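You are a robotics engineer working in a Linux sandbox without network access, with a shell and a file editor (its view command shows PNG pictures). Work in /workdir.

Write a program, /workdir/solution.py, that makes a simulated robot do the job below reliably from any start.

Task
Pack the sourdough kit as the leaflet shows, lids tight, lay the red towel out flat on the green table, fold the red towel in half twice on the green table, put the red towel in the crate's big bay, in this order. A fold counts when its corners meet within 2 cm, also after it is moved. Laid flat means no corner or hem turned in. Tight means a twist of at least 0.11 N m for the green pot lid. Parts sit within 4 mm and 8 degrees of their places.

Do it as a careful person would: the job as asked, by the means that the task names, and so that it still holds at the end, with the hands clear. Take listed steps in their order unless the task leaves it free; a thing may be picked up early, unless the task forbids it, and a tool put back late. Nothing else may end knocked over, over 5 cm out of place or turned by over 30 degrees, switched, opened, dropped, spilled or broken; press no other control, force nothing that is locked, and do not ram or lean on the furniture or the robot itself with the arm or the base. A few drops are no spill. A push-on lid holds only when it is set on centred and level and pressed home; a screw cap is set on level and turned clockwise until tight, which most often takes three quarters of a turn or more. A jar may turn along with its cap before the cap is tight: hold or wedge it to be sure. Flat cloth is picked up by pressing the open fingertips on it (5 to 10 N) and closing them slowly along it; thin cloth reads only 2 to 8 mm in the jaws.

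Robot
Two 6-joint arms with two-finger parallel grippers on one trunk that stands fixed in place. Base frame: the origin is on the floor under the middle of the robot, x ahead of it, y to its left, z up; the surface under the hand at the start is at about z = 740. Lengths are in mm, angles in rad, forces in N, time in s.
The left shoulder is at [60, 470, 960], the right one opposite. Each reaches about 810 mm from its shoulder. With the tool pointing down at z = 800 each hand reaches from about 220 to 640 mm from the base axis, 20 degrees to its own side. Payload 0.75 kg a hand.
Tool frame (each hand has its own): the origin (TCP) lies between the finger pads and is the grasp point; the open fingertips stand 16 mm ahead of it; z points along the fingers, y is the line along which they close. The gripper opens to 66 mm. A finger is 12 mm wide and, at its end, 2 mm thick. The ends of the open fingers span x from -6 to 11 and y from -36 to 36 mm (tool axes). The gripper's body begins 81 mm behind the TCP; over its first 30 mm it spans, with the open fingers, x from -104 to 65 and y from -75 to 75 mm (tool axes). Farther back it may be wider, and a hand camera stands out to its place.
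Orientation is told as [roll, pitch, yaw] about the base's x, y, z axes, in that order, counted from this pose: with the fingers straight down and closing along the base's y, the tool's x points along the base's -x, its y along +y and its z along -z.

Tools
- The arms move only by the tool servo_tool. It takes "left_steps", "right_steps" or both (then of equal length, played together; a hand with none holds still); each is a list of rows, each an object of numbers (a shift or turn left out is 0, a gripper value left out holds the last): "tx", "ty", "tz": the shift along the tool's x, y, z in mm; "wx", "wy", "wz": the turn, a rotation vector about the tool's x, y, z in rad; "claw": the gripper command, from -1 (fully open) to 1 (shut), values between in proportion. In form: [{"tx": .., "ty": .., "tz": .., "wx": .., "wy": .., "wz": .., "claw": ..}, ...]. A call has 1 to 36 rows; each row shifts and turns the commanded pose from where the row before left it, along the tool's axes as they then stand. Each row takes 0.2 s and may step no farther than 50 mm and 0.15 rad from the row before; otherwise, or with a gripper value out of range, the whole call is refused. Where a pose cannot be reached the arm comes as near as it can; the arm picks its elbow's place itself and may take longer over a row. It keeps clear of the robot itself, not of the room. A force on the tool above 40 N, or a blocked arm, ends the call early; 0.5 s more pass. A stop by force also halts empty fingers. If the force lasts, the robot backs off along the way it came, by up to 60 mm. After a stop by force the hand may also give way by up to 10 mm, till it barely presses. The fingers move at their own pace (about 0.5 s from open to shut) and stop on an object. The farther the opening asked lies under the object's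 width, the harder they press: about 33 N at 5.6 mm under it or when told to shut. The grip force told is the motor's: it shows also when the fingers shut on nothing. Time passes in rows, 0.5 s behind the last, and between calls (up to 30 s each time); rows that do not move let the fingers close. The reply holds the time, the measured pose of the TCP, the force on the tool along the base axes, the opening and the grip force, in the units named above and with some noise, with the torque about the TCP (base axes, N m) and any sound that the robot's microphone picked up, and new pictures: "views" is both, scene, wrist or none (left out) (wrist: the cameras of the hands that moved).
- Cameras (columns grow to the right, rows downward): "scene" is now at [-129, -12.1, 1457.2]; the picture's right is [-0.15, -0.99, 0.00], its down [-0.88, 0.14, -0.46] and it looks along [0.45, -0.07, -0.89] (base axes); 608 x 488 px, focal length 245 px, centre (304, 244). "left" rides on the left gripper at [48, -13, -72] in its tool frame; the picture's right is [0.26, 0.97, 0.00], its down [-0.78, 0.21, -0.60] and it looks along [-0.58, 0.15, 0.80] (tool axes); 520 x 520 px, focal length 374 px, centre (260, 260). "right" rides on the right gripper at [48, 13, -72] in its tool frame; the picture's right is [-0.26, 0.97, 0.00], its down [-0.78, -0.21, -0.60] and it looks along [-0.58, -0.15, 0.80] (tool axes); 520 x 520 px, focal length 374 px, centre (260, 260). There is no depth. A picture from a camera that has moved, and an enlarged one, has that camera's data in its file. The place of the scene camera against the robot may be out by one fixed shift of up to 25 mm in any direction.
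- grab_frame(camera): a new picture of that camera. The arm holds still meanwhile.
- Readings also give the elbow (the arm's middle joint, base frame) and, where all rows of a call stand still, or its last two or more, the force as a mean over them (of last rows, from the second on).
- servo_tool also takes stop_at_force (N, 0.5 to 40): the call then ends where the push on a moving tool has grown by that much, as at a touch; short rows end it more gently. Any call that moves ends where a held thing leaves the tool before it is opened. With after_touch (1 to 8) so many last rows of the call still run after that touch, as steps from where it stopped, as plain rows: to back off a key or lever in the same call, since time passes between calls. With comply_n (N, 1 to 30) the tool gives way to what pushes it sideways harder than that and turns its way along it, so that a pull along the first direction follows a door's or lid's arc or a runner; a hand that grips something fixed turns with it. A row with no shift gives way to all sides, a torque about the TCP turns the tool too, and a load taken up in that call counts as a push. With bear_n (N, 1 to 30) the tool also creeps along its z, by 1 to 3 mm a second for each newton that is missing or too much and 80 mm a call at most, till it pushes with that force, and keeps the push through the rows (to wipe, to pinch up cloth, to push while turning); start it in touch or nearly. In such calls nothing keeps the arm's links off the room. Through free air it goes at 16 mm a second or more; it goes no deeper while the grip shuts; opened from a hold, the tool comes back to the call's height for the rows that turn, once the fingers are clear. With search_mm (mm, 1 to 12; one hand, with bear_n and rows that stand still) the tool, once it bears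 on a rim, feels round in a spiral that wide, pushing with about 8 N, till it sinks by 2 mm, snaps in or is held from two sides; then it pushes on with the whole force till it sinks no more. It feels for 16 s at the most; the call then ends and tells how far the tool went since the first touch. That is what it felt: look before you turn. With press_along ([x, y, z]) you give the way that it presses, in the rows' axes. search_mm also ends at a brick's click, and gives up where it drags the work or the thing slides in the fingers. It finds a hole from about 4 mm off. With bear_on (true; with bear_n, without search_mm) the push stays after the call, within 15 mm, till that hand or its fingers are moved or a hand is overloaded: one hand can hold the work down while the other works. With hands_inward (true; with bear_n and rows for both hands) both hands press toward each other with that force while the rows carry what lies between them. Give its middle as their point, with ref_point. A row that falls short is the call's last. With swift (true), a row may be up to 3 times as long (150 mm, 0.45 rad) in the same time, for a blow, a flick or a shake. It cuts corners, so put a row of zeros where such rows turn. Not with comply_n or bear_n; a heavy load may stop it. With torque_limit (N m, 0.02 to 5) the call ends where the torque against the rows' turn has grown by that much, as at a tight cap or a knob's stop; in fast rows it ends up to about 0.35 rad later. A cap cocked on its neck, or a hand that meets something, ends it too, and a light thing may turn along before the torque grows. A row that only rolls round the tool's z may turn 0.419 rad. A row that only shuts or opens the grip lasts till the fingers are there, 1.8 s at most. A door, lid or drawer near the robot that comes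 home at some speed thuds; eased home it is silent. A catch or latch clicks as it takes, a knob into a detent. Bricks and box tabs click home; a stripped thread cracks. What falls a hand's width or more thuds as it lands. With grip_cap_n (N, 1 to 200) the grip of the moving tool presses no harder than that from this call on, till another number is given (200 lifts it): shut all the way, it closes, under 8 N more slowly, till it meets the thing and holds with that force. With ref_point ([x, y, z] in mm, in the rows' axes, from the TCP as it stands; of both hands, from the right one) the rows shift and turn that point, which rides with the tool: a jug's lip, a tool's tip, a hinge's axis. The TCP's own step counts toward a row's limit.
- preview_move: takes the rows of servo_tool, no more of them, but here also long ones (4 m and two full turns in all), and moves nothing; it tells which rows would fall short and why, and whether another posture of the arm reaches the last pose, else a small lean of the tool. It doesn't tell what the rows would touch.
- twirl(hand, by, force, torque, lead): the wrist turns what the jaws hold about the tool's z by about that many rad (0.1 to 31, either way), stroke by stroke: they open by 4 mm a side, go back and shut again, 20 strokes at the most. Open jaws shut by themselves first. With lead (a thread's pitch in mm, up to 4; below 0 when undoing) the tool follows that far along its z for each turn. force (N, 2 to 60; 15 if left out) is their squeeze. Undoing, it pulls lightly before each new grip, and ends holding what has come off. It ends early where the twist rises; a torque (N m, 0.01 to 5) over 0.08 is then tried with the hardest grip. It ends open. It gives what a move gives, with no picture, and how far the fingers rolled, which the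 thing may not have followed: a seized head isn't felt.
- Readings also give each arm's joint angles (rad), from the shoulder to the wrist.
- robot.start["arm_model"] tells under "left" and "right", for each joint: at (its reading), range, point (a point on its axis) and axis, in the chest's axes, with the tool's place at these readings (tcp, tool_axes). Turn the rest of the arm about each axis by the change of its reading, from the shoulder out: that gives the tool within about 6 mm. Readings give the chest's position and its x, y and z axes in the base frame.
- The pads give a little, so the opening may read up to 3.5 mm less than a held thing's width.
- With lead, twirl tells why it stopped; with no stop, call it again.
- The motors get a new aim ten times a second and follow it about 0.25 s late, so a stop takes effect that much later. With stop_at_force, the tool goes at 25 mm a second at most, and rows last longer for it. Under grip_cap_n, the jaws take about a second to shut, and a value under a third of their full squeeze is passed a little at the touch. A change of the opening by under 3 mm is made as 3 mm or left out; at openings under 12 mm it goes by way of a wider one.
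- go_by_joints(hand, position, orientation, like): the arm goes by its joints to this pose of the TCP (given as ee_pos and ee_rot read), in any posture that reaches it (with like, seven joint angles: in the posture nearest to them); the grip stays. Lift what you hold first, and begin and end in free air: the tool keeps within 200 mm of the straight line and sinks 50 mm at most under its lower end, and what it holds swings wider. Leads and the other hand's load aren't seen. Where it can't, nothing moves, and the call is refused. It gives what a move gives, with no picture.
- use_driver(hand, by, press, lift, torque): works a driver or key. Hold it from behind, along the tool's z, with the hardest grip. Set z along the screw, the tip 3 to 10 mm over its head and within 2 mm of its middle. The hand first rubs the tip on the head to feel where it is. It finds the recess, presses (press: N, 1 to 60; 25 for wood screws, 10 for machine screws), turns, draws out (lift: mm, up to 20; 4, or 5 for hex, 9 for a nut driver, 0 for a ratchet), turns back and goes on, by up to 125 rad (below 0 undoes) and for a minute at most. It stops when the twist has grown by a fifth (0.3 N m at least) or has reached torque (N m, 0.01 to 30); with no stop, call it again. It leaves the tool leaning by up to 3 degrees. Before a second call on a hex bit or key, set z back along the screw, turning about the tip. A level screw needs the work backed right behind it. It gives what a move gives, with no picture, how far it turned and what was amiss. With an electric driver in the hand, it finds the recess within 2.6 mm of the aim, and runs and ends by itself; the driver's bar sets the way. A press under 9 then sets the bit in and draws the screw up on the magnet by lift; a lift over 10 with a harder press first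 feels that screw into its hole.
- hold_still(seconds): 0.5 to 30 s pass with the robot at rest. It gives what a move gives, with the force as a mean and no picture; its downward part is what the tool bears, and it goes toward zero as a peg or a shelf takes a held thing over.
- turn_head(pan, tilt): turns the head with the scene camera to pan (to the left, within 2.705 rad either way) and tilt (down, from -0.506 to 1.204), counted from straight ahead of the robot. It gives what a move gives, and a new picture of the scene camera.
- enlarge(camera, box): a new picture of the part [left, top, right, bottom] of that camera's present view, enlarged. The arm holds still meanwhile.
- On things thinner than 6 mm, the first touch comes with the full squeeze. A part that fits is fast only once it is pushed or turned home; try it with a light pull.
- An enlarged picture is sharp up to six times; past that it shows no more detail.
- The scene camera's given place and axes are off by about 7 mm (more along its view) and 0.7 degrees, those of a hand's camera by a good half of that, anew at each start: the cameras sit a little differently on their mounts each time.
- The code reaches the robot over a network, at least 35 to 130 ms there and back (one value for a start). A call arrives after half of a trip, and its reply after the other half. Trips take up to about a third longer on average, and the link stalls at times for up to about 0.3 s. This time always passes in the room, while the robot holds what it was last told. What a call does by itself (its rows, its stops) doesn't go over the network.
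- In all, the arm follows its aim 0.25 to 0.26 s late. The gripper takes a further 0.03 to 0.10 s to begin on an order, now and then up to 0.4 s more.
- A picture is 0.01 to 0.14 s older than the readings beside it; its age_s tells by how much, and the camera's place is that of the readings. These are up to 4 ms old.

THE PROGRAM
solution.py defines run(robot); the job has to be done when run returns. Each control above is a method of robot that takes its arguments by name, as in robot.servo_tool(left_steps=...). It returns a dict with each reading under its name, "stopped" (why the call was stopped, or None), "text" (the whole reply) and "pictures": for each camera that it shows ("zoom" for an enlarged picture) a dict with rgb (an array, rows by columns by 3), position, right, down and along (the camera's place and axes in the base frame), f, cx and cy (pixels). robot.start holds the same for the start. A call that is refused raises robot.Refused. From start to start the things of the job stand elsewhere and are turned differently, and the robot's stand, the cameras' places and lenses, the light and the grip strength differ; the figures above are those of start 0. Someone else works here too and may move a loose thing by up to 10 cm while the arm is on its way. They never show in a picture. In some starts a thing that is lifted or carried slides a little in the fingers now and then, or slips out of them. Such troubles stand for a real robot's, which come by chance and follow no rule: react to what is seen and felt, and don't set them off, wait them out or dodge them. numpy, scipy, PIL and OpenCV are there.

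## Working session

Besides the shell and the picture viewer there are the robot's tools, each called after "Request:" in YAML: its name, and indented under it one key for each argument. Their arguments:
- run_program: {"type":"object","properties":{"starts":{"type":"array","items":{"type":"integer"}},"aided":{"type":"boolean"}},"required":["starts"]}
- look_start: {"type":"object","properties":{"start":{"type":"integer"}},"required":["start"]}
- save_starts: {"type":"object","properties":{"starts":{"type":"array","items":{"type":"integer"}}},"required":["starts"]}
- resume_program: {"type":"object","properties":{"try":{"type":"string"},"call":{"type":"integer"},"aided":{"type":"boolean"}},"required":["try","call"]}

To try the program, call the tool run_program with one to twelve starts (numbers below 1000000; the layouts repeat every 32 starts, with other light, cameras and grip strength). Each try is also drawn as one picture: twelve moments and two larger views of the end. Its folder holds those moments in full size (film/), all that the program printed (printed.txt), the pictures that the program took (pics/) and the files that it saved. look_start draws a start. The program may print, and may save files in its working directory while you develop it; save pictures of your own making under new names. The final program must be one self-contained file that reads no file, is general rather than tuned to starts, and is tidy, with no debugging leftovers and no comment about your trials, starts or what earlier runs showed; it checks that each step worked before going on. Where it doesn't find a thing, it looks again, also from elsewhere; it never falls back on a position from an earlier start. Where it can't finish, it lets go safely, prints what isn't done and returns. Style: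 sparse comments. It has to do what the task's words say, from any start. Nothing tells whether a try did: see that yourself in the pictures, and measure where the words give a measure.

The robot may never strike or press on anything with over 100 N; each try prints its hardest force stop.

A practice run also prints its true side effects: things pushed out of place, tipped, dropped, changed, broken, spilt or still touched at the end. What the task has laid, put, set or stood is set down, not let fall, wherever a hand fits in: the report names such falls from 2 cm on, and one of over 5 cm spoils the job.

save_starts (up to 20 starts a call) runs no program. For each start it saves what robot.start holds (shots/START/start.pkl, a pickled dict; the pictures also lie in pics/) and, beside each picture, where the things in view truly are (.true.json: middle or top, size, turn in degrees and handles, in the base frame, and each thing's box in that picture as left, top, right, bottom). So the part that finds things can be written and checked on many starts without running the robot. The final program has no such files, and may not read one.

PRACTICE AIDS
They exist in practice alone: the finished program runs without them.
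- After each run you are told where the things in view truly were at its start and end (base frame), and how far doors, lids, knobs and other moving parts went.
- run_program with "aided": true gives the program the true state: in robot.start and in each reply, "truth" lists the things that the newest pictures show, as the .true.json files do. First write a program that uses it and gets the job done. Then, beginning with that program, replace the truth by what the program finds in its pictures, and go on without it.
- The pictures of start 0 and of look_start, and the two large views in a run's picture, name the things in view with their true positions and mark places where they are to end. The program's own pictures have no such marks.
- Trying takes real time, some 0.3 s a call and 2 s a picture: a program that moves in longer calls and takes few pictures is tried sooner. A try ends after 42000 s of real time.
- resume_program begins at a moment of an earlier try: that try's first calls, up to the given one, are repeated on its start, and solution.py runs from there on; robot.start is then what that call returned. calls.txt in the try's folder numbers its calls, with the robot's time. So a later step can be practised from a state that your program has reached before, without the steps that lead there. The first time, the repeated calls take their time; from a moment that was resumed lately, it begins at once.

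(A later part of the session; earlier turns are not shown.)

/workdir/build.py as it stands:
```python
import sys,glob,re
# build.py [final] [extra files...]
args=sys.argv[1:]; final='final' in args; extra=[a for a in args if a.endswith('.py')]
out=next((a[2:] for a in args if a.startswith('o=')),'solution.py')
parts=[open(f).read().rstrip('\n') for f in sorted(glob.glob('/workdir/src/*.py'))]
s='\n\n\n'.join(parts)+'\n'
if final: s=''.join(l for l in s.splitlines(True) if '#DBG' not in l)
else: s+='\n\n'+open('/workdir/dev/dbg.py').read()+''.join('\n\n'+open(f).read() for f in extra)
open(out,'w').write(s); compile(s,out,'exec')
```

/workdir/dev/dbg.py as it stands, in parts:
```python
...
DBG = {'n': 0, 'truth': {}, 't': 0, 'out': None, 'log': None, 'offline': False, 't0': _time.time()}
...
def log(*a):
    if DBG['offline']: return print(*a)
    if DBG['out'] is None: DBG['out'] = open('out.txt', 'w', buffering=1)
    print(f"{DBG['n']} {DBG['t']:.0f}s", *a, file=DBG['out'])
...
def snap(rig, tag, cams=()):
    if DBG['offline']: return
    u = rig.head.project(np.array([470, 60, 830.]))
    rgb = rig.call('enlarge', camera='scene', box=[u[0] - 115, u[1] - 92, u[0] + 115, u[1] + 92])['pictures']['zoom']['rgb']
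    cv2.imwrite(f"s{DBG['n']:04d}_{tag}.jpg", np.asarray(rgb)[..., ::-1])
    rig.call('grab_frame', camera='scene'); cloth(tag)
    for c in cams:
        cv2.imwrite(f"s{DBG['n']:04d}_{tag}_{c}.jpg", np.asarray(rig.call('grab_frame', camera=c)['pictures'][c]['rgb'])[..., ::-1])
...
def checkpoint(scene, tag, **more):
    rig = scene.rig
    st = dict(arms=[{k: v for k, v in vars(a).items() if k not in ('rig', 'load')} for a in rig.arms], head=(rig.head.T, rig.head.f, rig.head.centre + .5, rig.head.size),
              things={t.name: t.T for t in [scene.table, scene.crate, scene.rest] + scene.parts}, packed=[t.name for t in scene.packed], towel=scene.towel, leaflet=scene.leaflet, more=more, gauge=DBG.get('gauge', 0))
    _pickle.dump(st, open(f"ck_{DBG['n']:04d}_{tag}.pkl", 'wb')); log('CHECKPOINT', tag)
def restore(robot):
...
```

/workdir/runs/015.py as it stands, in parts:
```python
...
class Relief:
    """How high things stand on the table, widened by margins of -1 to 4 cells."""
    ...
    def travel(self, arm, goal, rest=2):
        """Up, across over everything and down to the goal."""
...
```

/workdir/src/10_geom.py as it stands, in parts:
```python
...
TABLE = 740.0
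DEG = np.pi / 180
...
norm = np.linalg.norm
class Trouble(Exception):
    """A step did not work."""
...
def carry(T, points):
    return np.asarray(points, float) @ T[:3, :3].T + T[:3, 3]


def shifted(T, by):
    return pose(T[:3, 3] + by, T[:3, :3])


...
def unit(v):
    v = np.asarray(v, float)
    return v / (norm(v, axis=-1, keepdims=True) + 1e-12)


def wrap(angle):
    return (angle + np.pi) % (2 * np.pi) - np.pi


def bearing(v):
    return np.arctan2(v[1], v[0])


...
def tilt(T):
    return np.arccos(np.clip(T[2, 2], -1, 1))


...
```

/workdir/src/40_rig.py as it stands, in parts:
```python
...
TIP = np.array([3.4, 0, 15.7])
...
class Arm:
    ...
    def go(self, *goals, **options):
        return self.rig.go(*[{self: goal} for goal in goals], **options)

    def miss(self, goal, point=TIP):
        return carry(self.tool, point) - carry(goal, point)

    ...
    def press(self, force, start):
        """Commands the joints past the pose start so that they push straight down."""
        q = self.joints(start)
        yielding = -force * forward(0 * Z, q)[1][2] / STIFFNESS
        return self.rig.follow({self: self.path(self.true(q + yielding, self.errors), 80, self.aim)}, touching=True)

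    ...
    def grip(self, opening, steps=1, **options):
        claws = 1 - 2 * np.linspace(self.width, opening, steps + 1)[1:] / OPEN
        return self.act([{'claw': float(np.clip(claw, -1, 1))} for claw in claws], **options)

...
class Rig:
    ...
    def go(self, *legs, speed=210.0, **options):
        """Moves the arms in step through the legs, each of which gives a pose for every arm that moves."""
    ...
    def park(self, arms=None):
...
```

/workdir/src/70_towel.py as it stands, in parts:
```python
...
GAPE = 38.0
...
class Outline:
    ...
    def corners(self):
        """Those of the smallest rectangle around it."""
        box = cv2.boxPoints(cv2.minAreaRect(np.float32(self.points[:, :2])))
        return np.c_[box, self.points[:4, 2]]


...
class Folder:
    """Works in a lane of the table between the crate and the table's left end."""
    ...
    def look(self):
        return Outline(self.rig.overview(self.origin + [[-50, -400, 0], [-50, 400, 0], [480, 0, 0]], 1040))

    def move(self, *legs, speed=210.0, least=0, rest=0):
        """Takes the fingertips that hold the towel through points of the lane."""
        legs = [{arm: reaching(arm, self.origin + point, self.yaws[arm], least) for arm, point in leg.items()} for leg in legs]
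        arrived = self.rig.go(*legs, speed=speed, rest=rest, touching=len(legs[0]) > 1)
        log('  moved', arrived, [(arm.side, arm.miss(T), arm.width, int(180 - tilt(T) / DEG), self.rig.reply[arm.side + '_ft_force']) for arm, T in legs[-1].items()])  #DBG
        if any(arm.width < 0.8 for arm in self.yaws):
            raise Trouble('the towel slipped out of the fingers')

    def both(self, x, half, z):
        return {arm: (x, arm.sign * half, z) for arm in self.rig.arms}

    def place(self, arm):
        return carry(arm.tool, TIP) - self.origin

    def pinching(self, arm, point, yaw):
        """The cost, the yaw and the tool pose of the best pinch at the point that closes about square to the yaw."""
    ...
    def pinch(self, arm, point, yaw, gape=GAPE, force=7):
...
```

```bash
cd /workdir && cat src/70_towel.py; echo ------; cat dev/dbg.py; echo -----; cat dev/x3.py; echo ----; cat dev/x4.py; echo ---; cat dev/x1.py; cat ck.py
```

```text
# ---------------------------------------------------------------- the towel

LONG, SHORT = 400.0, 300.0
GAPE = 38.0
Tip = collections.namedtuple('Tip', 'point out angle')


class Outline:
    """The towel's outline in a scene picture, cast on the table, and its pointed places."""

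    def __init__(self, view, z=TABLE + 2):
        red = morph(view.tint('red') > 0.5, cv2.MORPH_OPEN, 1)
        pale = (view.tint('table') < 0.3) & (view.rgb[..., 1] > 0.9 * np.median(view.rgb[..., 1]))
        patches = blobs(morph(red | pale & morph(red, cv2.MORPH_CLOSE, 14), cv2.MORPH_CLOSE, 4), 3000)
        if not patches:
            raise Trouble('the towel is not in view')
        pixels = max(cv2.findContours(np.uint8(patches[0]), cv2.RETR_EXTERNAL, cv2.CHAIN_APPROX_NONE)[0], key=len)
        points = ndimage.gaussian_filter1d(view.onto(pixels[:, 0], z), 1.5, axis=0, mode='wrap')
        run = np.r_[0, np.cumsum(norm(np.diff(points, axis=0), axis=1))]
        self.points = np.stack([np.interp(np.arange(0, run[-1], 2.0), run, column) for column in points.T], 1)
        self.area = cv2.contourArea(np.float32(self.points[:, :2]))
        before, after = (unit(np.roll(self.points, 18 * way, 0) - np.roll(self.points, 3 * way, 0)) for way in (1, -1))
        angles = np.arctan2(np.cross(after, before)[:, 2], (before * after).sum(1)) % (2 * np.pi)
        bulge = self.points - ndimage.gaussian_filter1d(self.points, 8, axis=0, mode='wrap')
        height = norm(bulge, axis=1) * (angles < 140 * DEG)
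        peaks = (height > 2) & (height == ndimage.maximum_filter1d(height, 25, mode='wrap'))
        self.tips = [Tip(self.points[k], -unit(before[k] + after[k]), angles[k]) for k in np.flatnonzero(peaks)]
        show_outline(view, self)  #DBG

    def extreme(self, way):
        """The tip that sticks out farthest that way."""
        point = self.points[(self.points @ way).argmax()]
        close = self.points[norm(self.points - point, axis=1) < 45]
        return min([tip for tip in self.tips if norm(tip.point - point) < 25]
                   + [Tip(point, unit(point - close.mean(0)), np.pi)], key=lambda tip: tip.angle)

    def corners(self):
        """Those of the smallest rectangle around it."""
        box = cv2.boxPoints(cv2.minAreaRect(np.float32(self.points[:, :2])))
        return np.c_[box, self.points[:4, 2]]


def reaching(arm, point, yaw, least=0):
    """The tool pose with the fingertips at the point, leaning toward the bearing yaw as little as it can."""
    options = []
    for lean in range(least, 85, 3):
        R = downward(yaw, lean * DEG)
        T = pose(point - R @ TIP, R)
        options.append((max(arm.strain(T), 0.6), T))
    return min(options, key=first)[1]


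class Folder:
    """Works in a lane of the table between the crate and the table's left end."""

    def __init__(self, rig, scene):
        self.rig, self.scene = rig, scene
        self.origin = np.array([max(scene.table.foot[0] - 320, 290),
                                max(carry(scene.crate.T, CRATE_CORNERS)[:, 1].max() + 245, 30), TABLE])
        self.yaws = {}  # of the hands that hold the towel

    def look(self):
        return Outline(self.rig.overview(self.origin + [[-50, -400, 0], [-50, 400, 0], [480, 0, 0]], 1040))

    def move(self, *legs, speed=210.0, least=0, rest=0):
        """Takes the fingertips that hold the towel through points of the lane."""
        legs = [{arm: reaching(arm, self.origin + point, self.yaws[arm], least) for arm, point in leg.items()} for leg in legs]
        arrived = self.rig.go(*legs, speed=speed, rest=rest, touching=len(legs[0]) > 1)
        log('  moved', arrived, [(arm.side, arm.miss(T), arm.width, int(180 - tilt(T) / DEG), self.rig.reply[arm.side + '_ft_force']) for arm, T in legs[-1].items()])  #DBG
        if any(arm.width < 0.8 for arm in self.yaws):
            raise Trouble('the towel slipped out of the fingers')

    def both(self, x, half, z):
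        return {arm: (x, arm.sign * half, z) for arm in self.rig.arms}

    def place(self, arm):
        return carry(arm.tool, TIP) - self.origin

    def pinching(self, arm, point, yaw):
        """The cost, the yaw and the tool pose of the best pinch at the point that closes about square to the yaw."""
        relief, options = Relief(self.scene, 'towel'), []
        for half, off in itertools.product((0, 180), range(-60, 61, 10)):
            turned = yaw + (half + off) * DEG
            T = reaching(arm, point * (1, 1, 0) + (TABLE + 2) * Z, turned)
            options.append((relief.cost(arm, T, hand_points(GAPE)) / 3 + abs(off) + (180 - tilt(T) / DEG) / 2
                            + 15 * abs(wrap(turned - arm.radial(point))), turned, T))
        return min(options, key=first)

    def pinch(self, arm, point, yaw, gape=GAPE, force=7):
        cost, yaw, T = self.pinching(arm, point, yaw)
        if cost == np.inf:
            raise Trouble('the towel cannot be reached')
        arm.grip(gape)
        Relief(self.scene, 'towel').travel(arm, shifted(T, 45 * Z), 1)
        arm.go(shifted(T, 10 * Z), speed=70)
        arm.lower(T, stride=5, push=5)
        log('  down', arm.miss(T))  #DBG
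        rows = [{}] * 4 + [{'claw': float(1 - 2 * opening / OPEN)} for opening in np.linspace(gape, 0, 9)]
        arm.act(rows, bear_n=force, press_along=(-T[2, :3]).tolist())
        log('pinch', arm.side, point, 'yaw %.0f lean %.0f' % (wrap(yaw) / DEG, 180 - tilt(T) / DEG), arm.miss(T), arm.width, self.rig.reply[arm.side + '_ft_force'])  #DBG
        arm.go(shifted(T, 15 * Z), speed=60)
        log('  lifted', arm.miss(T), arm.width)  #DBG
        if arm.width < 0.8:
            raise Trouble('the fingers missed the towel')
        self.yaws[arm] = yaw

    def pinch_tip(self, arm, tip):
        self.pinch(arm, tip.point - 28 * tip.out, bearing(tip.out))

    def let_go(self, arms):
        for arm in arms:
            self.yaws.pop(arm, None)
        self.rig.call('servo_tool', **{arm.side + '_steps': [{'claw': claw} for claw in (0.4, 0.0, -0.5)] for arm in arms})
        self.rig.go({arm: arm.tool @ pose(-50 * Z) for arm in arms}, speed=100)
        self.rig.park(arms)

    def trail(self, arm):
        """Lets the towel hang from one hand and lays its lowest part toward the robot; returns that tip."""
        y = 40 + 30 * arm.sign - self.origin[1]
        self.yaws[arm] = arm.radial(self.origin + (150, y, 0))
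        self.move({arm: self.place(arm) + 150 * Z}, {arm: (50, y, 540)}, rest=4)
        snap(self.rig, 'hang')  #DBG
        eye, hand = self.rig.head.eye, carry(arm.tool, TIP)
        shadow = self.look().extreme(-X).point
        clear = np.clip((eye[2] - TABLE) * (shadow[0] - hand[0]) / (shadow[0] - eye[0]), 40, 300)
        log('clear', clear)  #DBG
        self.move({arm: (20, y, 580 - clear)}, {arm: (270, y, max(340 - clear, 40))}, speed=150, rest=2)
        return self.look().extreme(-X)

    def spread_out(self, way, half):
        """Lifts the towel by two corners and lays it down, trailing away from them (1) or toward the robot (-1)."""
        begin, end = (SHORT + 10, 15) if way > 0 else (-20, SHORT - 15)
        self.move({arm: self.place(arm) * (1, 1, 0) + 150 * Z for arm in self.rig.arms}, self.both(150, half, 340),
                  self.both(begin, half, 310), rest=3)
        snap(self.rig, 'stretch')  #DBG
        self.move(self.both(end + 10 * way, half, 25), self.both(end, half, 10), speed=130)

    def untangle(self):
        """Finds two opposite corners as the lowest points of the hanging towel, and from them a long side."""
        left, right = self.rig.arms
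        outline = self.look()
        tips = outline.tips + [outline.extreme(way) for way in (X, Y, -X, -Y)]
        _, arm, tip = min(((self.pinching(arm, tip.point, bearing(tip.out))[0] / 3 + tip.angle / DEG - 0.3 * tip.point[1], arm, tip)
                           for arm in self.rig.arms for tip in tips), key=first)
        self.pinch_tip(arm, tip)
        for last in (False, True):
            other = right if arm is left else left
            self.pinch_tip(other, self.trail(arm))
            snap(self.rig, 'pinch', [other.side])  #DBG
            if not last:
                self.let_go([arm])
            arm = other
        self.yaws = {arm: -arm.sign * 50 * DEG for arm in self.rig.arms}
        self.move(self.both(150, 218, 330), self.both(270, 218, 290), rest=3)
        snap(self.rig, 'diag')  #DBG
        self.move(self.both(5, 218, 20), speed=130)
        outline = self.look()
        tips = {arm: outline.extreme(heading(arm.sign * 14 * DEG)) for arm in self.rig.arms}
        arm = min(tips, key=lambda arm: abs(tips[arm].angle / DEG - 90) - tips[arm].point[0] - 10 * arm.sign)
        self.let_go([arm])
        self.pinch_tip(arm, self.look().extreme(heading(arm.sign * 14 * DEG)))
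        self.yaws = {arm: 0.0 for arm in self.rig.arms}
        self.spread_out(-1, LONG / 2 - 24)
        snap(self.rig, 'laid')  #DBG
        self.let_go(self.rig.arms)

    def long_sides(self, outline):
        """The pairs of true corners (left, right) that a long side joins."""
        square = [tip for tip in outline.tips if 50 * DEG < tip.angle < 108 * DEG]
        return [(a, b) for a, b in itertools.permutations(square, 2)
                if a.point[1] > b.point[1] + 200 and 0.82 * LONG < norm(a.point - b.point) < 1.04 * LONG and a.out @ b.out > -0.6]

    def relay(self, a, b):
        way = -np.sign((a.out + b.out)[0])
        for arm, tip in zip(self.rig.arms, (a, b)):
            self.pinch_tip(arm, tip)
        snap(self.rig, 'pinched', ['right'])  #DBG
        self.spread_out(way, LONG / 2 - 24)
        snap(self.rig, 'laid')  #DBG
        self.let_go(self.rig.arms)
------
def draw(view, things, others=(), scale=1):
    I = cv2.resize(np.uint8(view.rgb[..., ::-1] * (0.6 + 0.4 * view.clear[..., None])), None, fx=scale, fy=scale, interpolation=cv2.INTER_CUBIC)
    for t in things:
        if t.T is None: continue
        P, u, n = trace(view, t, others)
        if len(P) < 2: continue
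        o, s = probe(view, t.tint, u, n, 2)
        for a, oo, ss in zip(u, o, s):
            cv2.circle(I, tuple(int(x) for x in ((a + .5) * scale - .5) * 16), 14, (255, 255, 0) if ss > .3 and abs(oo) < 1.5 else (0, 0, 255), -1, cv2.LINE_AA, 4)
    return I


import sys as _sys, pickle as _pickle, time as _time, os as _os
np.set_printoptions(precision=1, suppress=True, linewidth=220)
DBG = {'n': 0, 'truth': {}, 't': 0, 'out': None, 'log': None, 'offline': False, 't0': _time.time()}
TRUE_NAMES = {'crate': 'sourdough kit crate', 'green pot': 'starter pot', 'yellow pot': 'flour pot', 'purple pot': 'seed pot', 'blue pot': 'salt pot', 'brush': 'round flour brush',
              'scraper': 'small bowl scraper', 'green lid': 'green pot lid', 'yellow lid': 'yellow pot lid', 'purple lid': 'purple pot lid', 'blue lid': 'blue pot lid'}
def tw(g): return g * [1, 1, 1, 1 / DEG, 1 / DEG, 1 / DEG]
def log(*a):
    if DBG['offline']: return print(*a)
    if DBG['out'] is None: DBG['out'] = open('out.txt', 'w', buffering=1)
    print(f"{DBG['n']} {DBG['t']:.0f}s", *a, file=DBG['out'])
def record(name, k, r):
    DBG['n'] += 1; DBG['t'] = r.get('time_s', DBG['t'])
    for t in r.get('truth') or []: DBG['truth'][t['name']] = t
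    if DBG['offline']: return
    if DBG['log'] is None: DBG['log'] = open('log.pkl', 'wb')
    _pickle.dump((name, k, {a: b for a, b in r.items() if a != 'pictures'}, _time.time() - DBG['t0']), DBG['log']); DBG['log'].flush()
    odd = {a: b for a, b in r.items() if not a.startswith(('left_', 'right_', 'chest', 'head')) and 'joints allow' not in a and 'times; it has' not in a and a != 'taken' and not a.startswith(('stops so', 'stopped in')) and a not in ('pictures', 'text', 'truth', 'time_s') and b is not None}
    if odd: log('  !', name, odd)
def show(tag, view, things=(), others=()):
    if not DBG['offline']: cv2.imwrite(f"d{DBG['n']:04d}_{tag}.jpg", draw(view, things, others))
def truth(thing, raw=False):
    t = DBG['truth'].get(TRUE_NAMES.get(thing.name, thing.name))
    if raw: return log('  RAW', t)
    if t and thing.T is not None:
        log('  TRUE', thing.name, t['centre'], 'tilt', t['tilt'], 'yaw', t['yaw'], 'est-true', thing.middle - t['centre'] - DBG.get('gauge', 0), 'tilt %.1f' % (tilt(thing.T) / DEG), 'yaw %.1f' % (bearing(thing.T[:3, 0]) / DEG), {k: v for k, v in t.items() if k not in ('name', 'centre', 'size', 'yaw', 'tilt', 'foot_top_z')})
def gauge(scene):
    t = DBG['truth'].get('green table')
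    if t: DBG['gauge'] = scene.table.foot - t['top']; log('gauge', DBG['gauge'])
def seated(packer, part):
    t = DBG['truth'].get(TRUE_NAMES.get(part.name, part.name)); c = DBG['truth'].get('sourdough kit crate')
    if t and c:
        C = standing(c['centre'], bearing(packer.scene.crate.T[:3, 0]))
        log('  SEAT', part.name, np.array(t['centre']) - carry(C @ part.seat, part.height / 2 * Z), 'tilt', t['tilt'], 'yaw', t['yaw'], 'z', t['foot_top_z'], 'crate', c['centre'][:2], c['yaw'], 'F', packer.rig.reply['right_ft_force'])
def snap(rig, tag, cams=()):
    if DBG['offline']: return
    u = rig.head.project(np.array([470, 60, 830.]))
    rgb = rig.call('enlarge', camera='scene', box=[u[0] - 115, u[1] - 92, u[0] + 115, u[1] + 92])['pictures']['zoom']['rgb']
    cv2.imwrite(f"s{DBG['n']:04d}_{tag}.jpg", np.asarray(rgb)[..., ::-1])
    rig.call('grab_frame', camera='scene'); cloth(tag)
    for c in cams:
        cv2.imwrite(f"s{DBG['n']:04d}_{tag}_{c}.jpg", np.asarray(rig.call('grab_frame', camera=c)['pictures'][c]['rgb'])[..., ::-1])
def cloth(tag=''):
    t = DBG['truth'].get('red towel')
    if t: log('  CLOTH', tag, np.int32(t['own_corners']).tolist(), t['lies_open'], t['top_z'], {k: v for k, v in t.items() if k not in ('name', 'centre', 'corners', 'own_corners', 'lies_open', 'top_z', 'box')})
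def show_outline(view, o):
    if DBG['offline']: return
    I = np.uint8(view.rgb[..., ::-1]).copy()
    for p in view.project(o.points[::3]): cv2.circle(I, tuple(map(int, p)), 1, (255, 255, 0), -1)
    for t in o.tips:
        a, b = view.project(np.array([t.point, t.point + 25 * t.out]))
        cv2.line(I, tuple(map(int, a)), tuple(map(int, b)), (0, 255, 255), 2); cv2.putText(I, '%.0f' % (t.angle / DEG), tuple(map(int, b)), 0, .7, (0, 255, 255), 2)
    x = int(np.clip(view.project(o.points).mean(0)[0] - 330, 0, I.shape[1] - 660))
    cv2.imwrite(f"s{DBG['n']:04d}_look.jpg", I[:, x:x + 660])
    log('  look', 'area %.3f' % (o.area / 120000), [(np.int32(t.point[:2]).tolist(), int(t.angle / DEG)) for t in o.tips]); cloth()
def checkpoint(scene, tag, **more):
    rig = scene.rig
    st = dict(arms=[{k: v for k, v in vars(a).items() if k not in ('rig', 'load')} for a in rig.arms], head=(rig.head.T, rig.head.f, rig.head.centre + .5, rig.head.size),
              things={t.name: t.T for t in [scene.table, scene.crate, scene.rest] + scene.parts}, packed=[t.name for t in scene.packed], towel=scene.towel, leaflet=scene.leaflet, more=more, gauge=DBG.get('gauge', 0))
    _pickle.dump(st, open(f"ck_{DBG['n']:04d}_{tag}.pkl", 'wb')); log('CHECKPOINT', tag)
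def restore(robot):
    import base64, zlib
    st = _pickle.loads(zlib.decompress(base64.b64decode(STATE)))
    rig = Rig.__new__(Rig); rig.robot, rig.reply, rig.sounds = robot, robot.start, ''
    rig.arms = rig.left, rig.right = Arm.__new__(Arm), Arm.__new__(Arm)
    for a, d in zip(rig.arms, st['arms']): vars(a).update(d, rig=rig, load=None)
    T, f, c, size = st['head']; rig.head = View(np.zeros((size[1], size[0], 3)), T, f, c)
    rig.call('hold_still', seconds=0.5)
    s = Scene(rig)
    for t in [s.table, s.crate, s.rest] + s.parts: t.T = st['things'][t.name]
    s.packed = [t for t in s.parts if t.name in st['packed']]; s.towel, s.leaflet = st['towel'], st['leaflet']; DBG['gauge'] = st['gauge']
    return rig, s, st['more']
-----
def dump(rig, s):
    for part in s.parts + [s.rest]:
        if part.T is None or part.foot[1] > 430: continue
        relief = Relief(s, part); opening = min(part.width + 24, OPEN); best = (np.inf, None, None)
        for arm in rig.arms:
            for lean in LEANS:
                R = downward(0, lean); hold = inverse(pose(max(part.height - 18, 9 if part.is_round else 13) * Z - R @ PAD, R))
                c, T = relief.best_pose(arm, part.T, hold, opening, 24 if part.is_round else 2)
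                best = min(best, (c + 40 * lean, arm, T), key=first)
        c, arm, T = best
        if T is None: log('cannot dump', part.name); continue
        rig.park([a for a in rig.arms if a is not arm])
        arm.grip(opening)
        try:
            Relief(s).travel(arm, shifted(T, 40 * Z), 0); arm.go(T, speed=90); arm.grip(0)
            part.T = None
            P = np.array([380, s.table.foot[1] + arm.sign * 680, 850])
            arm.go(shifted(T, 90 * Z), pose(P, downward(arm.radial(P))), speed=240); arm.grip(OPEN)
        except Trouble as e: log('dump', e)
    rig.park()
def crowding(C): return max(carry(C, CRATE_CORNERS)[:, 1].max() + 165, 0) + max(norm((carry(C, Crate.BAY) - (60, -470, 0))[:2]) - 590, 0)
def prepare(robot):
    rig = Rig(robot); s = Scene(rig)
    s.survey(); gauge(s)
    s.calibrate()
    p = Packer(rig, s)
    dump(rig, s)
    for _ in range(3):
        if crowding(s.crate.T) < 35: break
        try: p.drag_crate(crowding, 85)
        except Trouble as e: log('TROUBLE', e); p.let_go()
        rig.park(); s.find_crate(s.overview()); truth(s.crate)
    checkpoint(s, 'clear')
    return rig, s
def run(robot):
    rig, s = prepare(robot)
    f = Folder(rig, s); log('origin', f.origin)
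    for k in range(3):
        try:
            sides = f.long_sides(f.look())
            if sides: f.relay(*min(sides, key=lambda ab: ab[0].point[0] + ab[1].point[0]))
            elif k < 2: f.untangle()
            checkpoint(s, 'laid')
            if sides: break
        except Trouble as e:
            log('TROUBLE', e); f.let_go(rig.arms)
    f.look()
----
def pinch2(f, arm, point, yaw, gape=GAPE, force=9, steps=6):
    cost, yaw, T = f.pinching(arm, point, yaw)
    arm.grip(gape)
    Relief(f.scene, 'towel').travel(arm, shifted(T, 45 * Z), 1)
    arm.go(shifted(T, 10 * Z), speed=70)
    arm.aim = arm.tool
    arm.press(force, T)
    log('  down', arm.miss(T), f.rig.reply[arm.side + '_ft_force'])
    arm.grip(0, steps)
    log('pinch', arm.side, point, 'yaw %.0f lean %.0f' % (wrap(yaw) / DEG, 180 - tilt(T) / DEG), arm.miss(T), arm.width, f.rig.reply[arm.side + '_ft_force'])
    arm.go(shifted(T, 15 * Z), speed=60)
    log('  lifted', arm.miss(T), arm.width)
    if arm.width > 0.8: f.yaws[arm] = yaw
    return arm.width > 0.8
def run(robot):
    rig, s, _ = restore(robot)
    f = Folder(rig, s); L, R = rig.arms
    for arm, p, yaw in ((L, (446, 213, 742), -45), (R, (400, -125, 742), 45)):
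        if not pinch2(f, arm, np.array(p, float), yaw * DEG): f.pinch(arm, np.array(p, float), yaw * DEG)
    f.move(f.both(-20, 168, 15), speed=100); snap(rig, 'dragged')
    f.move(f.both(100, 168, 200), f.both(250, 172, 350), rest=3); snap(rig, 'up')
    checkpoint(s, 'up')
    for name, way in (('a', [(350, 310), (200, 260), (0, 40)]), ('b', [(350, 300), (230, 240), (0, 40)]), ('c', [(350, 310), (60, 210), (0, 120)])):
        f.move(f.both(150, 172, 350), f.both(350, 172, 350), rest=2)
        f.move(*[f.both(x, 172, z) for x, z in way], speed=160); snap(rig, name)
    checkpoint(s, 'end')
---
def run(robot):
    rig = Rig(robot); s = Scene(rig)
    s.survey(); gauge(s)
    s.calibrate()
    p = Packer(rig, s)
    p.pack()
    log('END', [t.name for t in s.packed])
# ck.py rundir call : state after that call of the try's own log
import sys,zlib,base64
exec(open('/workdir/dev/lib.py').read())
d,n=sys.argv[1],int(sys.argv[2])
f=max(f for f in glob.glob(f'runs/{d}/ck_*.pkl') if int(os.path.basename(f)[3:7])<=n); n0=int(os.path.basename(f)[3:7])
st=pickle.load(open(f,'rb'))
for name,k,r,_ in list(stream(d))[n0:n]:
    for a in st['arms']:
        rows=k.get(a['side']+'_steps',[])
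        for row in rows: a['command']=a['command']@nudged(pose(),np.array([row.get(x,0) for x in ROW_KEYS],float))
        if rows and ('bear_n' in k or r['stopped']): a['command']=reading(r,a['side']); a['bias']=np.zeros(6)
open('/workdir/dev/state.py','w').write('STATE = %r\n'%base64.b64encode(zlib.compress(pickle.dumps(st))))
```

```bash
cd /workdir && ls runs/017_start22 runs/016_start22 2>/dev/null | head -60; cat runs/017_start22/out.txt | cut -c1-260; tail -5 runs/017_start22/calls.txt; cat strip.py; nproc; free -g
```

```text
runs/016_start22:
calls.txt
ck_0022_edge.pkl
ck_0030_end.pkl
film
film.png
log.pkl
out.txt
pics
printed.txt
s0003_diag.jpg
s0007_look.jpg
s0012_look.jpg
s0021_stretch.jpg
s0028_look.jpg
s0029_end.jpg
solution.py

runs/017_start22:
calls.txt
ck_0019_up.pkl
ck_0031_end.pkl
film
film.png
log.pkl
out.txt
pics
printed.txt
s0015_dragged.jpg
s0018_up.jpg
s0022_a.jpg
s0026_b.jpg
s0030_c.jpg
solution.py
5 364s   down [-1.6  0.3  0.6] [-4.0, 3.2, 11.5]
6 371s pinch left [446. 213. 742.] yaw -45 lean 0 [-1.8 -3.5  0.8] 3.1 [-1.8, 1.4, 11.6]
7 372s   lifted [-0.6 -3.2 14.7] 2.5
11 381s   down [-0.7 -0.9 -0.6] [-0.4, -0.7, 10.4]
12 384s pinch right [ 400. -125.  742.] yaw 45 lean 0 [-3.5  3.  -0.1] 2.0 [-0.6, -0.4, 11.9]
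13 385s   lifted [-2.6  2.  13. ] 1.7
14 388s   moved True [('left', array([ 2.5, -0.3,  0.9]), 2.8, 0, [3.6, -5.3, -3.7]), ('right', array([2.2, 0.4, 0.7]), 1.7, 0, [3.4, 5.9, -2.9])]
16 388s   CLOTH dragged [[557, -185, 741], [257, -171, 753], [284, 204, 751], [504, 199, 741]] 0.78 770.0 {}
17 393s   moved True [('left', array([-2.8, -5.7, -1.3]), 2.5, 24, [-11.0, 4.6, -6.4]), ('right', array([-1.8,  0.4, -1.1]), 1.7, 27, [-8.3, -3.0, -4.6])]
19 393s   CLOTH up [[555, -158, 791], [513, -166, 1080], [555, 195, 1080], [602, 217, 835]] 0.13 1102.0 {}
19 393s CHECKPOINT up
20 397s   moved True [('left', array([-2.1, -4.2, -0.9]), 2.5, 45, [-5.7, 0.7, -0.3]), ('right', array([0.7, 1.8, 2.2]), 1.7, 48, [1.7, 1.4, 3.8])]
21 403s   moved True [('left', array([ 0.3, -1.4,  2. ]), 2.8, 0, [0.5, -2.4, 2.5]), ('right', array([2.1, 3. , 2.5]), 1.7, 0, [1.0, 2.1, 2.3])]
23 403s   CLOTH a [[565, -174, 741], [267, -169, 784], [307, 196, 774], [527, 196, 741]] 0.79 797.0 {}
24 408s   moved True [('left', array([-2.6, -3.7, -0.8]), 2.5, 45, [-6.2, 1.5, -1.1]), ('right', array([ 0.4,  1.1, -1.4]), 1.7, 48, [-3.8, -0.5, 0.6])]
25 413s   moved True [('left', array([ 0.6, -2.1,  1.8]), 2.8, 0, [1.6, -1.5, 1.6]), ('right', array([2. , 2. , 1.7]), 1.7, 0, [1.0, 2.4, 1.9])]
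27 413s   CLOTH b [[573, -186, 742], [266, -168, 784], [307, 195, 774], [579, 207, 741]] 0.83 796.0 {}
28 419s   moved True [('left', array([-1. , -3.8,  0.1]), 2.5, 45, [-0.1, -2.1, 1.9]), ('right', array([ 0.5,  0.6, -1.6]), 1.7, 48, [3.9, 3.1, 3.4])]
29 424s   moved True [('left', array([ 0.4, -0.7,  2.3]), 2.8, 0, [1.5, -2.7, 2.5]), ('right', array([1.8, 1.1, 2.9]), 1.7, 0, [1.8, 2.9, 3.5])]
31 424s   CLOTH c [[487, -176, 742], [266, -170, 863], [307, 194, 852], [488, 214, 741]] 0.59 877.0 {}
31 424s CHECKPOINT end
194 413.7 s grab_frame
195 418.8 s servo_tool
196 423.8 s servo_tool
197 423.9 s enlarge
198 424.1 s grab_frame
import sys,cv2,numpy as np,os
# strip.py cols width files...
cols,w=int(sys.argv[1]),int(sys.argv[2]); h=int(w*.78); T=[]
for f in sys.argv[3:]:
    I=cv2.imread(f); k=min(w/I.shape[1],h/I.shape[0]); I=cv2.resize(I,None,fx=k,fy=k,interpolation=cv2.INTER_AREA)[:h,:w]
    I=cv2.copyMakeBorder(I,0,h-I.shape[0],0,w-I.shape[1],0); cv2.putText(I,f.split('start')[-1][:-4].replace('/s0',' '),(2,12),0,.42,(255,255,255),1); T.append(I)
T+=[0*T[0]]*(-len(T)%cols)
cv2.imwrite('/workdir/v/a.png',np.vstack([np.hstack(T[i:i+cols]) for i in range(0,len(T),cols)]))
2
               total        used        free      shared  buff/cache   available
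Mem:               3           0           3           0           0           3
Swap:              0           0           0
```

View /workdir/start0/pics/000_scene.png

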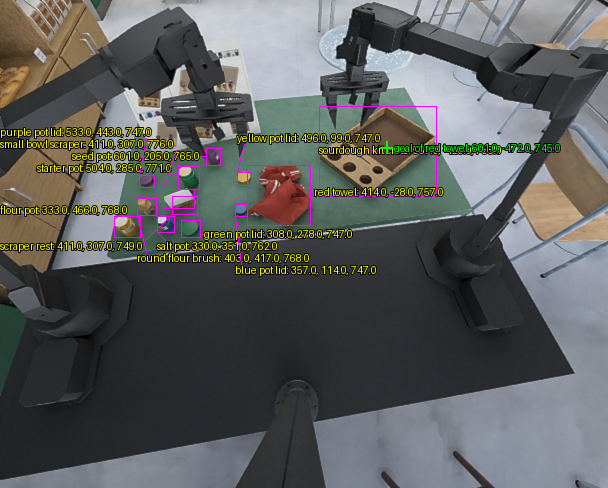

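```bash
cd /workdir && python3 strip.py 3 520 runs/017_start22/s00*.jpg runs/016_start22/s0029_end.jpg
```

```text
(no output)
```

View /workdir/v/a.png

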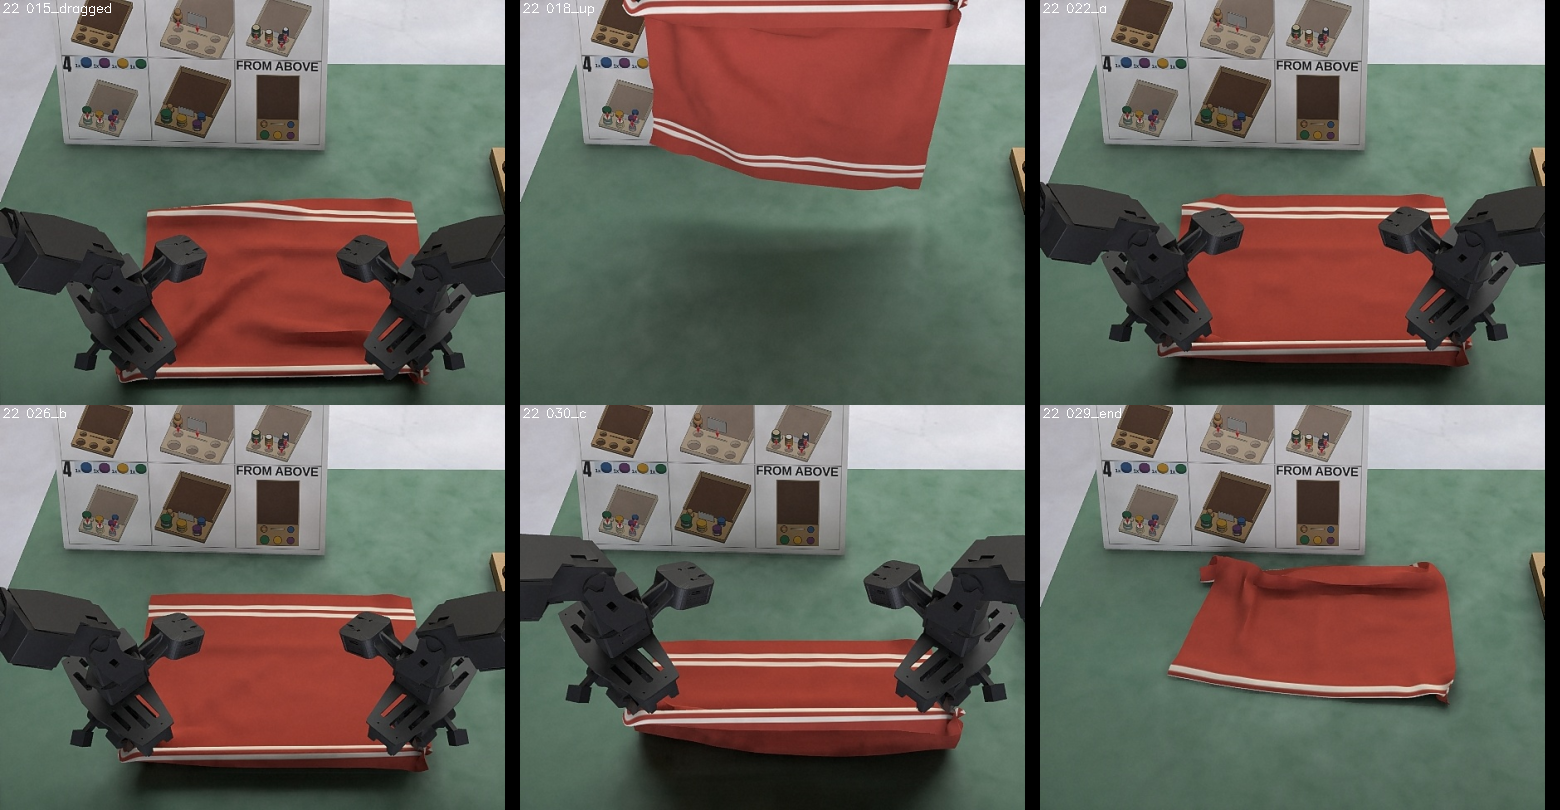

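```bash
cd /workdir && python3 - <<'E'
s=open('src/70_towel.py').read()
a=s.index("    def pinch(self"); b=s.index("    def pinch_tip")
s=s[:a]+'''    def pinch(self, arm, point, yaw, gape=GAPE, force=9):
        cost, yaw, T = self.pinching(arm, point, yaw)
        if cost == np.inf:
            raise Trouble('the towel cannot be reached')
        arm.grip(gape)
        Relief(self.scene, 'towel').travel(arm, shifted(T, 45 * Z), 1)
        arm.go(shifted(T, 10 * Z), speed=70)
        arm.aim = arm.tool
        arm.press(force, T)
        log('  down', arm.miss(T), self.rig.reply[arm.side + '_ft_force'])  #DBG
        arm.grip(0, 6)
        log('pinch', arm.side, point, 'yaw %.0f lean %.0f' % (wrap(yaw) / DEG, 180 - tilt(T) / DEG), arm.miss(T), arm.width, self.rig.reply[arm.side + '_ft_force'])  #DBG
        arm.go(shifted(T, 15 * Z), speed=60)
        log('  lifted', arm.miss(T), arm.width)  #DBG
        if arm.width < 0.8:
            raise Trouble('the fingers missed the towel')
        self.yaws[arm] = yaw

'''+s[b:]
open('src/70_towel.py','w').write(s)
E
cat > dev/x5.py <<'E'
def box(f):
    o = f.look(); c = o.corners(); m = c.mean(0)
    c = c[np.argsort([(bearing(p - m)) for p in c])]  # near right, far right, far left, near left
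    log('  box', np.int32(c[:, :2]).tolist()); return c
def unpinch(f, arms, force=6, gape=GAPE):
    for arm in arms:
        T = shifted(arm.tool, (TABLE + 2 - carry(arm.tool, TIP)[2]) * Z); arm.aim = arm.tool; arm.press(force, T)
    for arm in arms:
        arm.grip(gape, 5); f.yaws.pop(arm, None)
    snap(f.rig, 'unpinched', [a.side for a in arms])
    f.rig.go({arm: shifted(arm.tool, 50 * Z) for arm in arms}, speed=100)
    f.rig.park(arms)
def drop(f, arms, way):
    for arm in arms:
        arm.grip(22, 2); f.yaws.pop(arm, None)
    f.rig.go({arm: shifted(arm.tool, 14 * way + 8 * Z) for arm in arms}, {arm: shifted(arm.tool, 30 * way + 50 * Z) for arm in arms}, speed=100)
    f.rig.park(arms)
def run(robot):
    rig, s, _ = restore(robot)
    f = Folder(rig, s); L, R = rig.arms; log(f.origin, s.crate.T)
    for arm, p, yaw in ((L, (446, 213, 742), -45), (R, (400, -125, 742), 45)):
        f.pinch(arm, np.array(p, float), yaw * DEG)
    f.move(f.both(100, 168, 200), f.both(250, 172, 350), f.both(350, 172, 340), rest=2)
    f.move(*[f.both(x, 172, z) for x, z in [(350, 300), (230, 240), (20, 40), (5, 10)]], speed=160)
    unpinch(f, [L, R])
    c = box(f); snap(rig, 'flat'); checkpoint(s, 'flat')
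    a, b = (c[2] + c[3]) / 2, (c[0] + c[1]) / 2; u = unit(a - b); half = norm(a - b) / 2 - 22
    f.pinch(L, a - 22 * u, bearing(-u)); f.pinch(R, b + 22 * u, bearing(u))
    snap(rig, 'mid', ['left'])
    f.move(f.both(135, half, 100), f.both(170, half, 180), f.both(260, half, 170), rest=2); snap(rig, 'hang1', ['left'])
    f.move(*[f.both(x, half, z) for x, z in [(250, 145), (120, 85), (40, 20), (20, 8)]], speed=160); snap(rig, 'laid1', ['left'])
    drop(f, [L, R], -X)
    c = box(f); snap(rig, 'fold1'); checkpoint(s, 'fold1')
    m = c.mean(0); u = unit(c[2] + c[3] - c[0] - c[1])
    f.pinch(L, m, bearing(u) - np.pi / 2); p = f.place(L) * (1, 1, 0)
    f.move({L: p + 120 * Z}, rest=2); snap(rig, 'half', ['left'])
    f.move({L: p + 230 * Z}, {L: p - 40 * u + 220 * Z}, rest=2); snap(rig, 'hang2', ['left'])
    f.move(*[{L: p + x * u + z * Z} for x, z in [(-35, 195), (95, 135), (220, 20), (240, 10)]], speed=160); snap(rig, 'laid2', ['left'])
    drop(f, [L], u)
    c = box(f); snap(rig, 'fold2'); checkpoint(s, 'fold2')
E
python3 build.py dev/state.py dev/x5.py
```

```text
(no output)
```

Request:
resume_program:
  try: "016_start22"
  call: 167
  aided: true

```text
start 22: the program ran to its end; ended at 497 s after 85 calls; force stops 0; side effects: sk starter on the floor; sk starter lid on the floor; sk flour on the floor; sk flour lid on the floor; sk seed on the floor; sk seed lid on the floor; picture: runs/018_start22/film.png
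truly, at the start (base frame, mm): sourdough kit crate middle [525.0, -515.0, 758.0], turned 180.0 degrees; starter pot middle [608.0, 69.0, 771.0], turned 156.0 degrees; flour pot middle [675.0, -157.0, 768.0], turned 171.0 degrees; seed pot middle [490.0, 357.0, 765.0], turned 122.0 degrees; salt pot middle [613.0, 162.0, 762.0], turned 88.0 degrees; round flour brush middle [378.0, 231.0, 768.0], turned 169.0 degrees; small bowl scraper middle [353.0, 123.0, 776.0], turned -84.0 degrees; green pot lid middle [390.0, 303.0, 747.0], turned -5.0 degrees; yellow pot lid middle [524.0, -105.0, 747.0], turned -3.0 degrees; purple pot lid middle [556.0, 274.0, 747.0], turned 161.0 degrees; blue pot lid middle [258.0, 308.0, 747.0], turned -137.0 degrees; red towel middle [388.0, -181.0, 757.0], its own corners [[448.0, -111.0, 741.0], [517.0, -213.0, 745.0], [344.0, -190.0, 741.0], [311.0, -79.0, 742.0]], 28% lying open; green table top [550.0, -170.0, 740.0], turned -90.0 degrees; crate's big bay top [525.0, -577.0, 745.0], turned 180.0 degrees; scraper rest middle [353.0, 123.0, 749.0], turned -84.0 degrees
truly, at the end (base frame, mm): sourdough kit crate middle [525.0, -515.0, 758.0], turned 180.0 degrees; blue pot lid middle [259.0, 384.0, 747.0], turned -139.0 degrees; red towel middle [378.0, 171.0, 749.0], its own corners [[428.0, 67.0, 747.0], [427.0, 59.0, 743.0], [446.0, 91.0, 742.0], [440.0, 86.0, 741.0]], 24% lying open; green table top [550.0, -170.0, 740.0], turned -90.0 degrees; crate's big bay top [525.0, -577.0, 745.0], turned 180.0 degrees
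```

```bash
cd /workdir; cat runs/018_start22/out.txt | cut -c1-230; python3 strip.py 5 390 $(ls runs/018_start22/s00*.jpg | grep -v look)
```

```text
1 356s [290.  30. 740.] [[  -1.    -0.     0.   522. ]
 [   0.    -1.     0.  -498.8]
 [   0.     0.     1.   740. ]
 [   0.     0.     0.     1. ]]
5 363s   down [-1.1  1.   0.6] [-4.0, 3.7, 11.3]
6 371s pinch left [446. 213. 742.] yaw -45 lean 0 [-2.1 -3.8  0.8] 3.1 [-3.0, 2.2, 10.5]
7 372s   lifted [-1.3 -3.  14.2] 2.8
11 381s   down [-1.1 -0.9 -0.7] [1.0, 0.7, 11.9]
12 389s pinch right [ 400. -125.  742.] yaw 45 lean 0 [-3.4  3.2 -0.1] 2.0 [-2.7, -2.5, 12.1]
13 390s   lifted [-1.8  1.  12.7] 1.7
14 395s   moved True [('left', array([-2.3, -4. , -5.8]), 2.8, 45, [-12.1, 2.8, -4.7]), ('right', array([-1.2,  1.5, -0.7]), 1.7, 45, [-12.5, -3.7, -4.9])]
15 402s   moved True [('left', array([ 2.2, -1.2,  2.2]), 2.8, 0, [1.9, -2.7, 3.2]), ('right', array([1.1, 3.4, 2.2]), 1.7, 0, [1.8, 2.5, 3.3])]
27 414s   look area 0.978 [([573, 231], 89), ([282, 222], 68), ([269, -154], 96), ([577, -158], 104)]
27 414s   CLOTH  [[583, -176, 741], [282, -179, 741], [309, 205, 741], [577, 216, 742]] 0.85 768.0 {}
27 414s   box [[269, -170], [585, -162], [574, 234], [258, 226]]
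29 414s   CLOTH flat [[583, -176, 741], [282, -179, 741], [309, 205, 741], [577, 216, 742]] 0.85 768.0 {}
29 414s CHECKPOINT flat
33 423s   down [-2.6  1.8 -0.1] [-7.1, 3.4, 11.9]
34 430s pinch left [417.5 208.5 742. ] yaw -88 lean 0 [ 0.7  1.5 -0. ] 2.5 [-5.2, 2.8, 9.1]
35 432s   lifted [ 0.5  1.9 13.1] 2.5
39 440s   down [-2.2 -2.2 -0.9] [-2.6, -3.4, 10.2]
40 444s pinch right [ 426.9 -144.6  742. ] yaw 92 lean 0 [-1.5 -0.7 -0.9] 2.2 [1.1, 0.6, 9.7]
41 445s   lifted [-1.3 -0.  14.5] 2.2
43 445s   CLOTH mid [[572, -177, 741], [293, -180, 741], [308, 208, 741], [565, 217, 741]] 0.81 770.0 {}
45 449s   moved True [('left', array([ 0.3, -2. ,  1.7]), 2.5, 6, [-13.0, 6.2, -1.8]), ('right', array([0.1, 0.3, 1.6]), 2.2, 9, [-13.3, -8.3, -2.3])]
47 449s   CLOTH hang1 [[558, -183, 767], [547, -169, 744], [521, 207, 743], [540, 207, 767]] 0.17 926.0 {}
49 454s   moved True [('left', array([2.5, 1.3, 1.5]), 2.5, 0, [2.2, -0.6, 2.6]), ('right', array([2. , 1. , 2.2]), 2.2, 0, [2.3, 2.0, 1.6])]
51 454s   CLOTH laid1 [[458, -174, 741], [466, -158, 742], [430, 209, 741], [460, 212, 743]] 0.44 764.0 {}
58 464s   look area 0.518 [([456, 229], 85), ([303, 226], 87), ([305, -165], 90), ([453, -154], 126)]
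58 464s   CLOTH  [[458, -174, 741], [467, -158, 742], [431, 209, 741], [460, 212, 744]] 0.45 759.0 {}
58 464s   box [[301, -166], [470, -164], [465, 231], [296, 229]]
60 464s   CLOTH fold1 [[458, -174, 741], [467, -158, 742], [431, 209, 741], [460, 212, 744]] 0.45 759.0 {}
60 464s CHECKPOINT fold1
64 474s   down [-1.4  0.4  0.2] [2.3, -3.5, 12.8]
65 477s pinch left [383.7  32.2 742. ] yaw 1 lean 0 [-0.7 -0.3  0.3] 3.1 [-4.8, 5.9, 10.4]
66 478s   lifted [-1.   0.4 11.6] 3.1
67 480s   moved True [('left', array([ 0.6, -0.9,  0.6]), 3.1, 0, [-0.6, -1.1, -3.2])]
69 480s   CLOTH half [[438, -110, 745], [455, -96, 741], [407, 124, 741], [436, 129, 744]] 0.27 887.0 {}
71 483s   moved True [('left', array([ 1.3,  1.1, -0.9]), 3.1, 27, [2.3, -3.0, 2.3])]
73 483s   CLOTH hang2 [[468, -53, 790], [461, -38, 781], [459, -9, 774], [462, 21, 784]] 0.07 976.0 {}
75 488s   moved True [('left', array([ 0.9, -1.3,  4.9]), 3.1, 0, [0.0, -1.3, 2.3])]
77 488s   CLOTH laid2 [[427, 68, 748], [427, 59, 746], [446, 91, 742], [440, 86, 742]] 0.23 793.0 {}
83 497s   look area 0.284 [([469, 281], 86), ([310, 295], 104), ([292, 97], 114), ([424, 78], 104)]
83 497s   CLOTH  [[428, 67, 747], [427, 59, 743], [446, 91, 742], [440, 86, 741]] 0.24 771.0 {}
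83 497s   box [[275, 97], [451, 74], [477, 282], [301, 304]]
85 497s   CLOTH fold2 [[428, 67, 747], [427, 59, 743], [446, 91, 742], [440, 86, 741]] 0.24 771.0 {}
85 497s CHECKPOINT fold2
```

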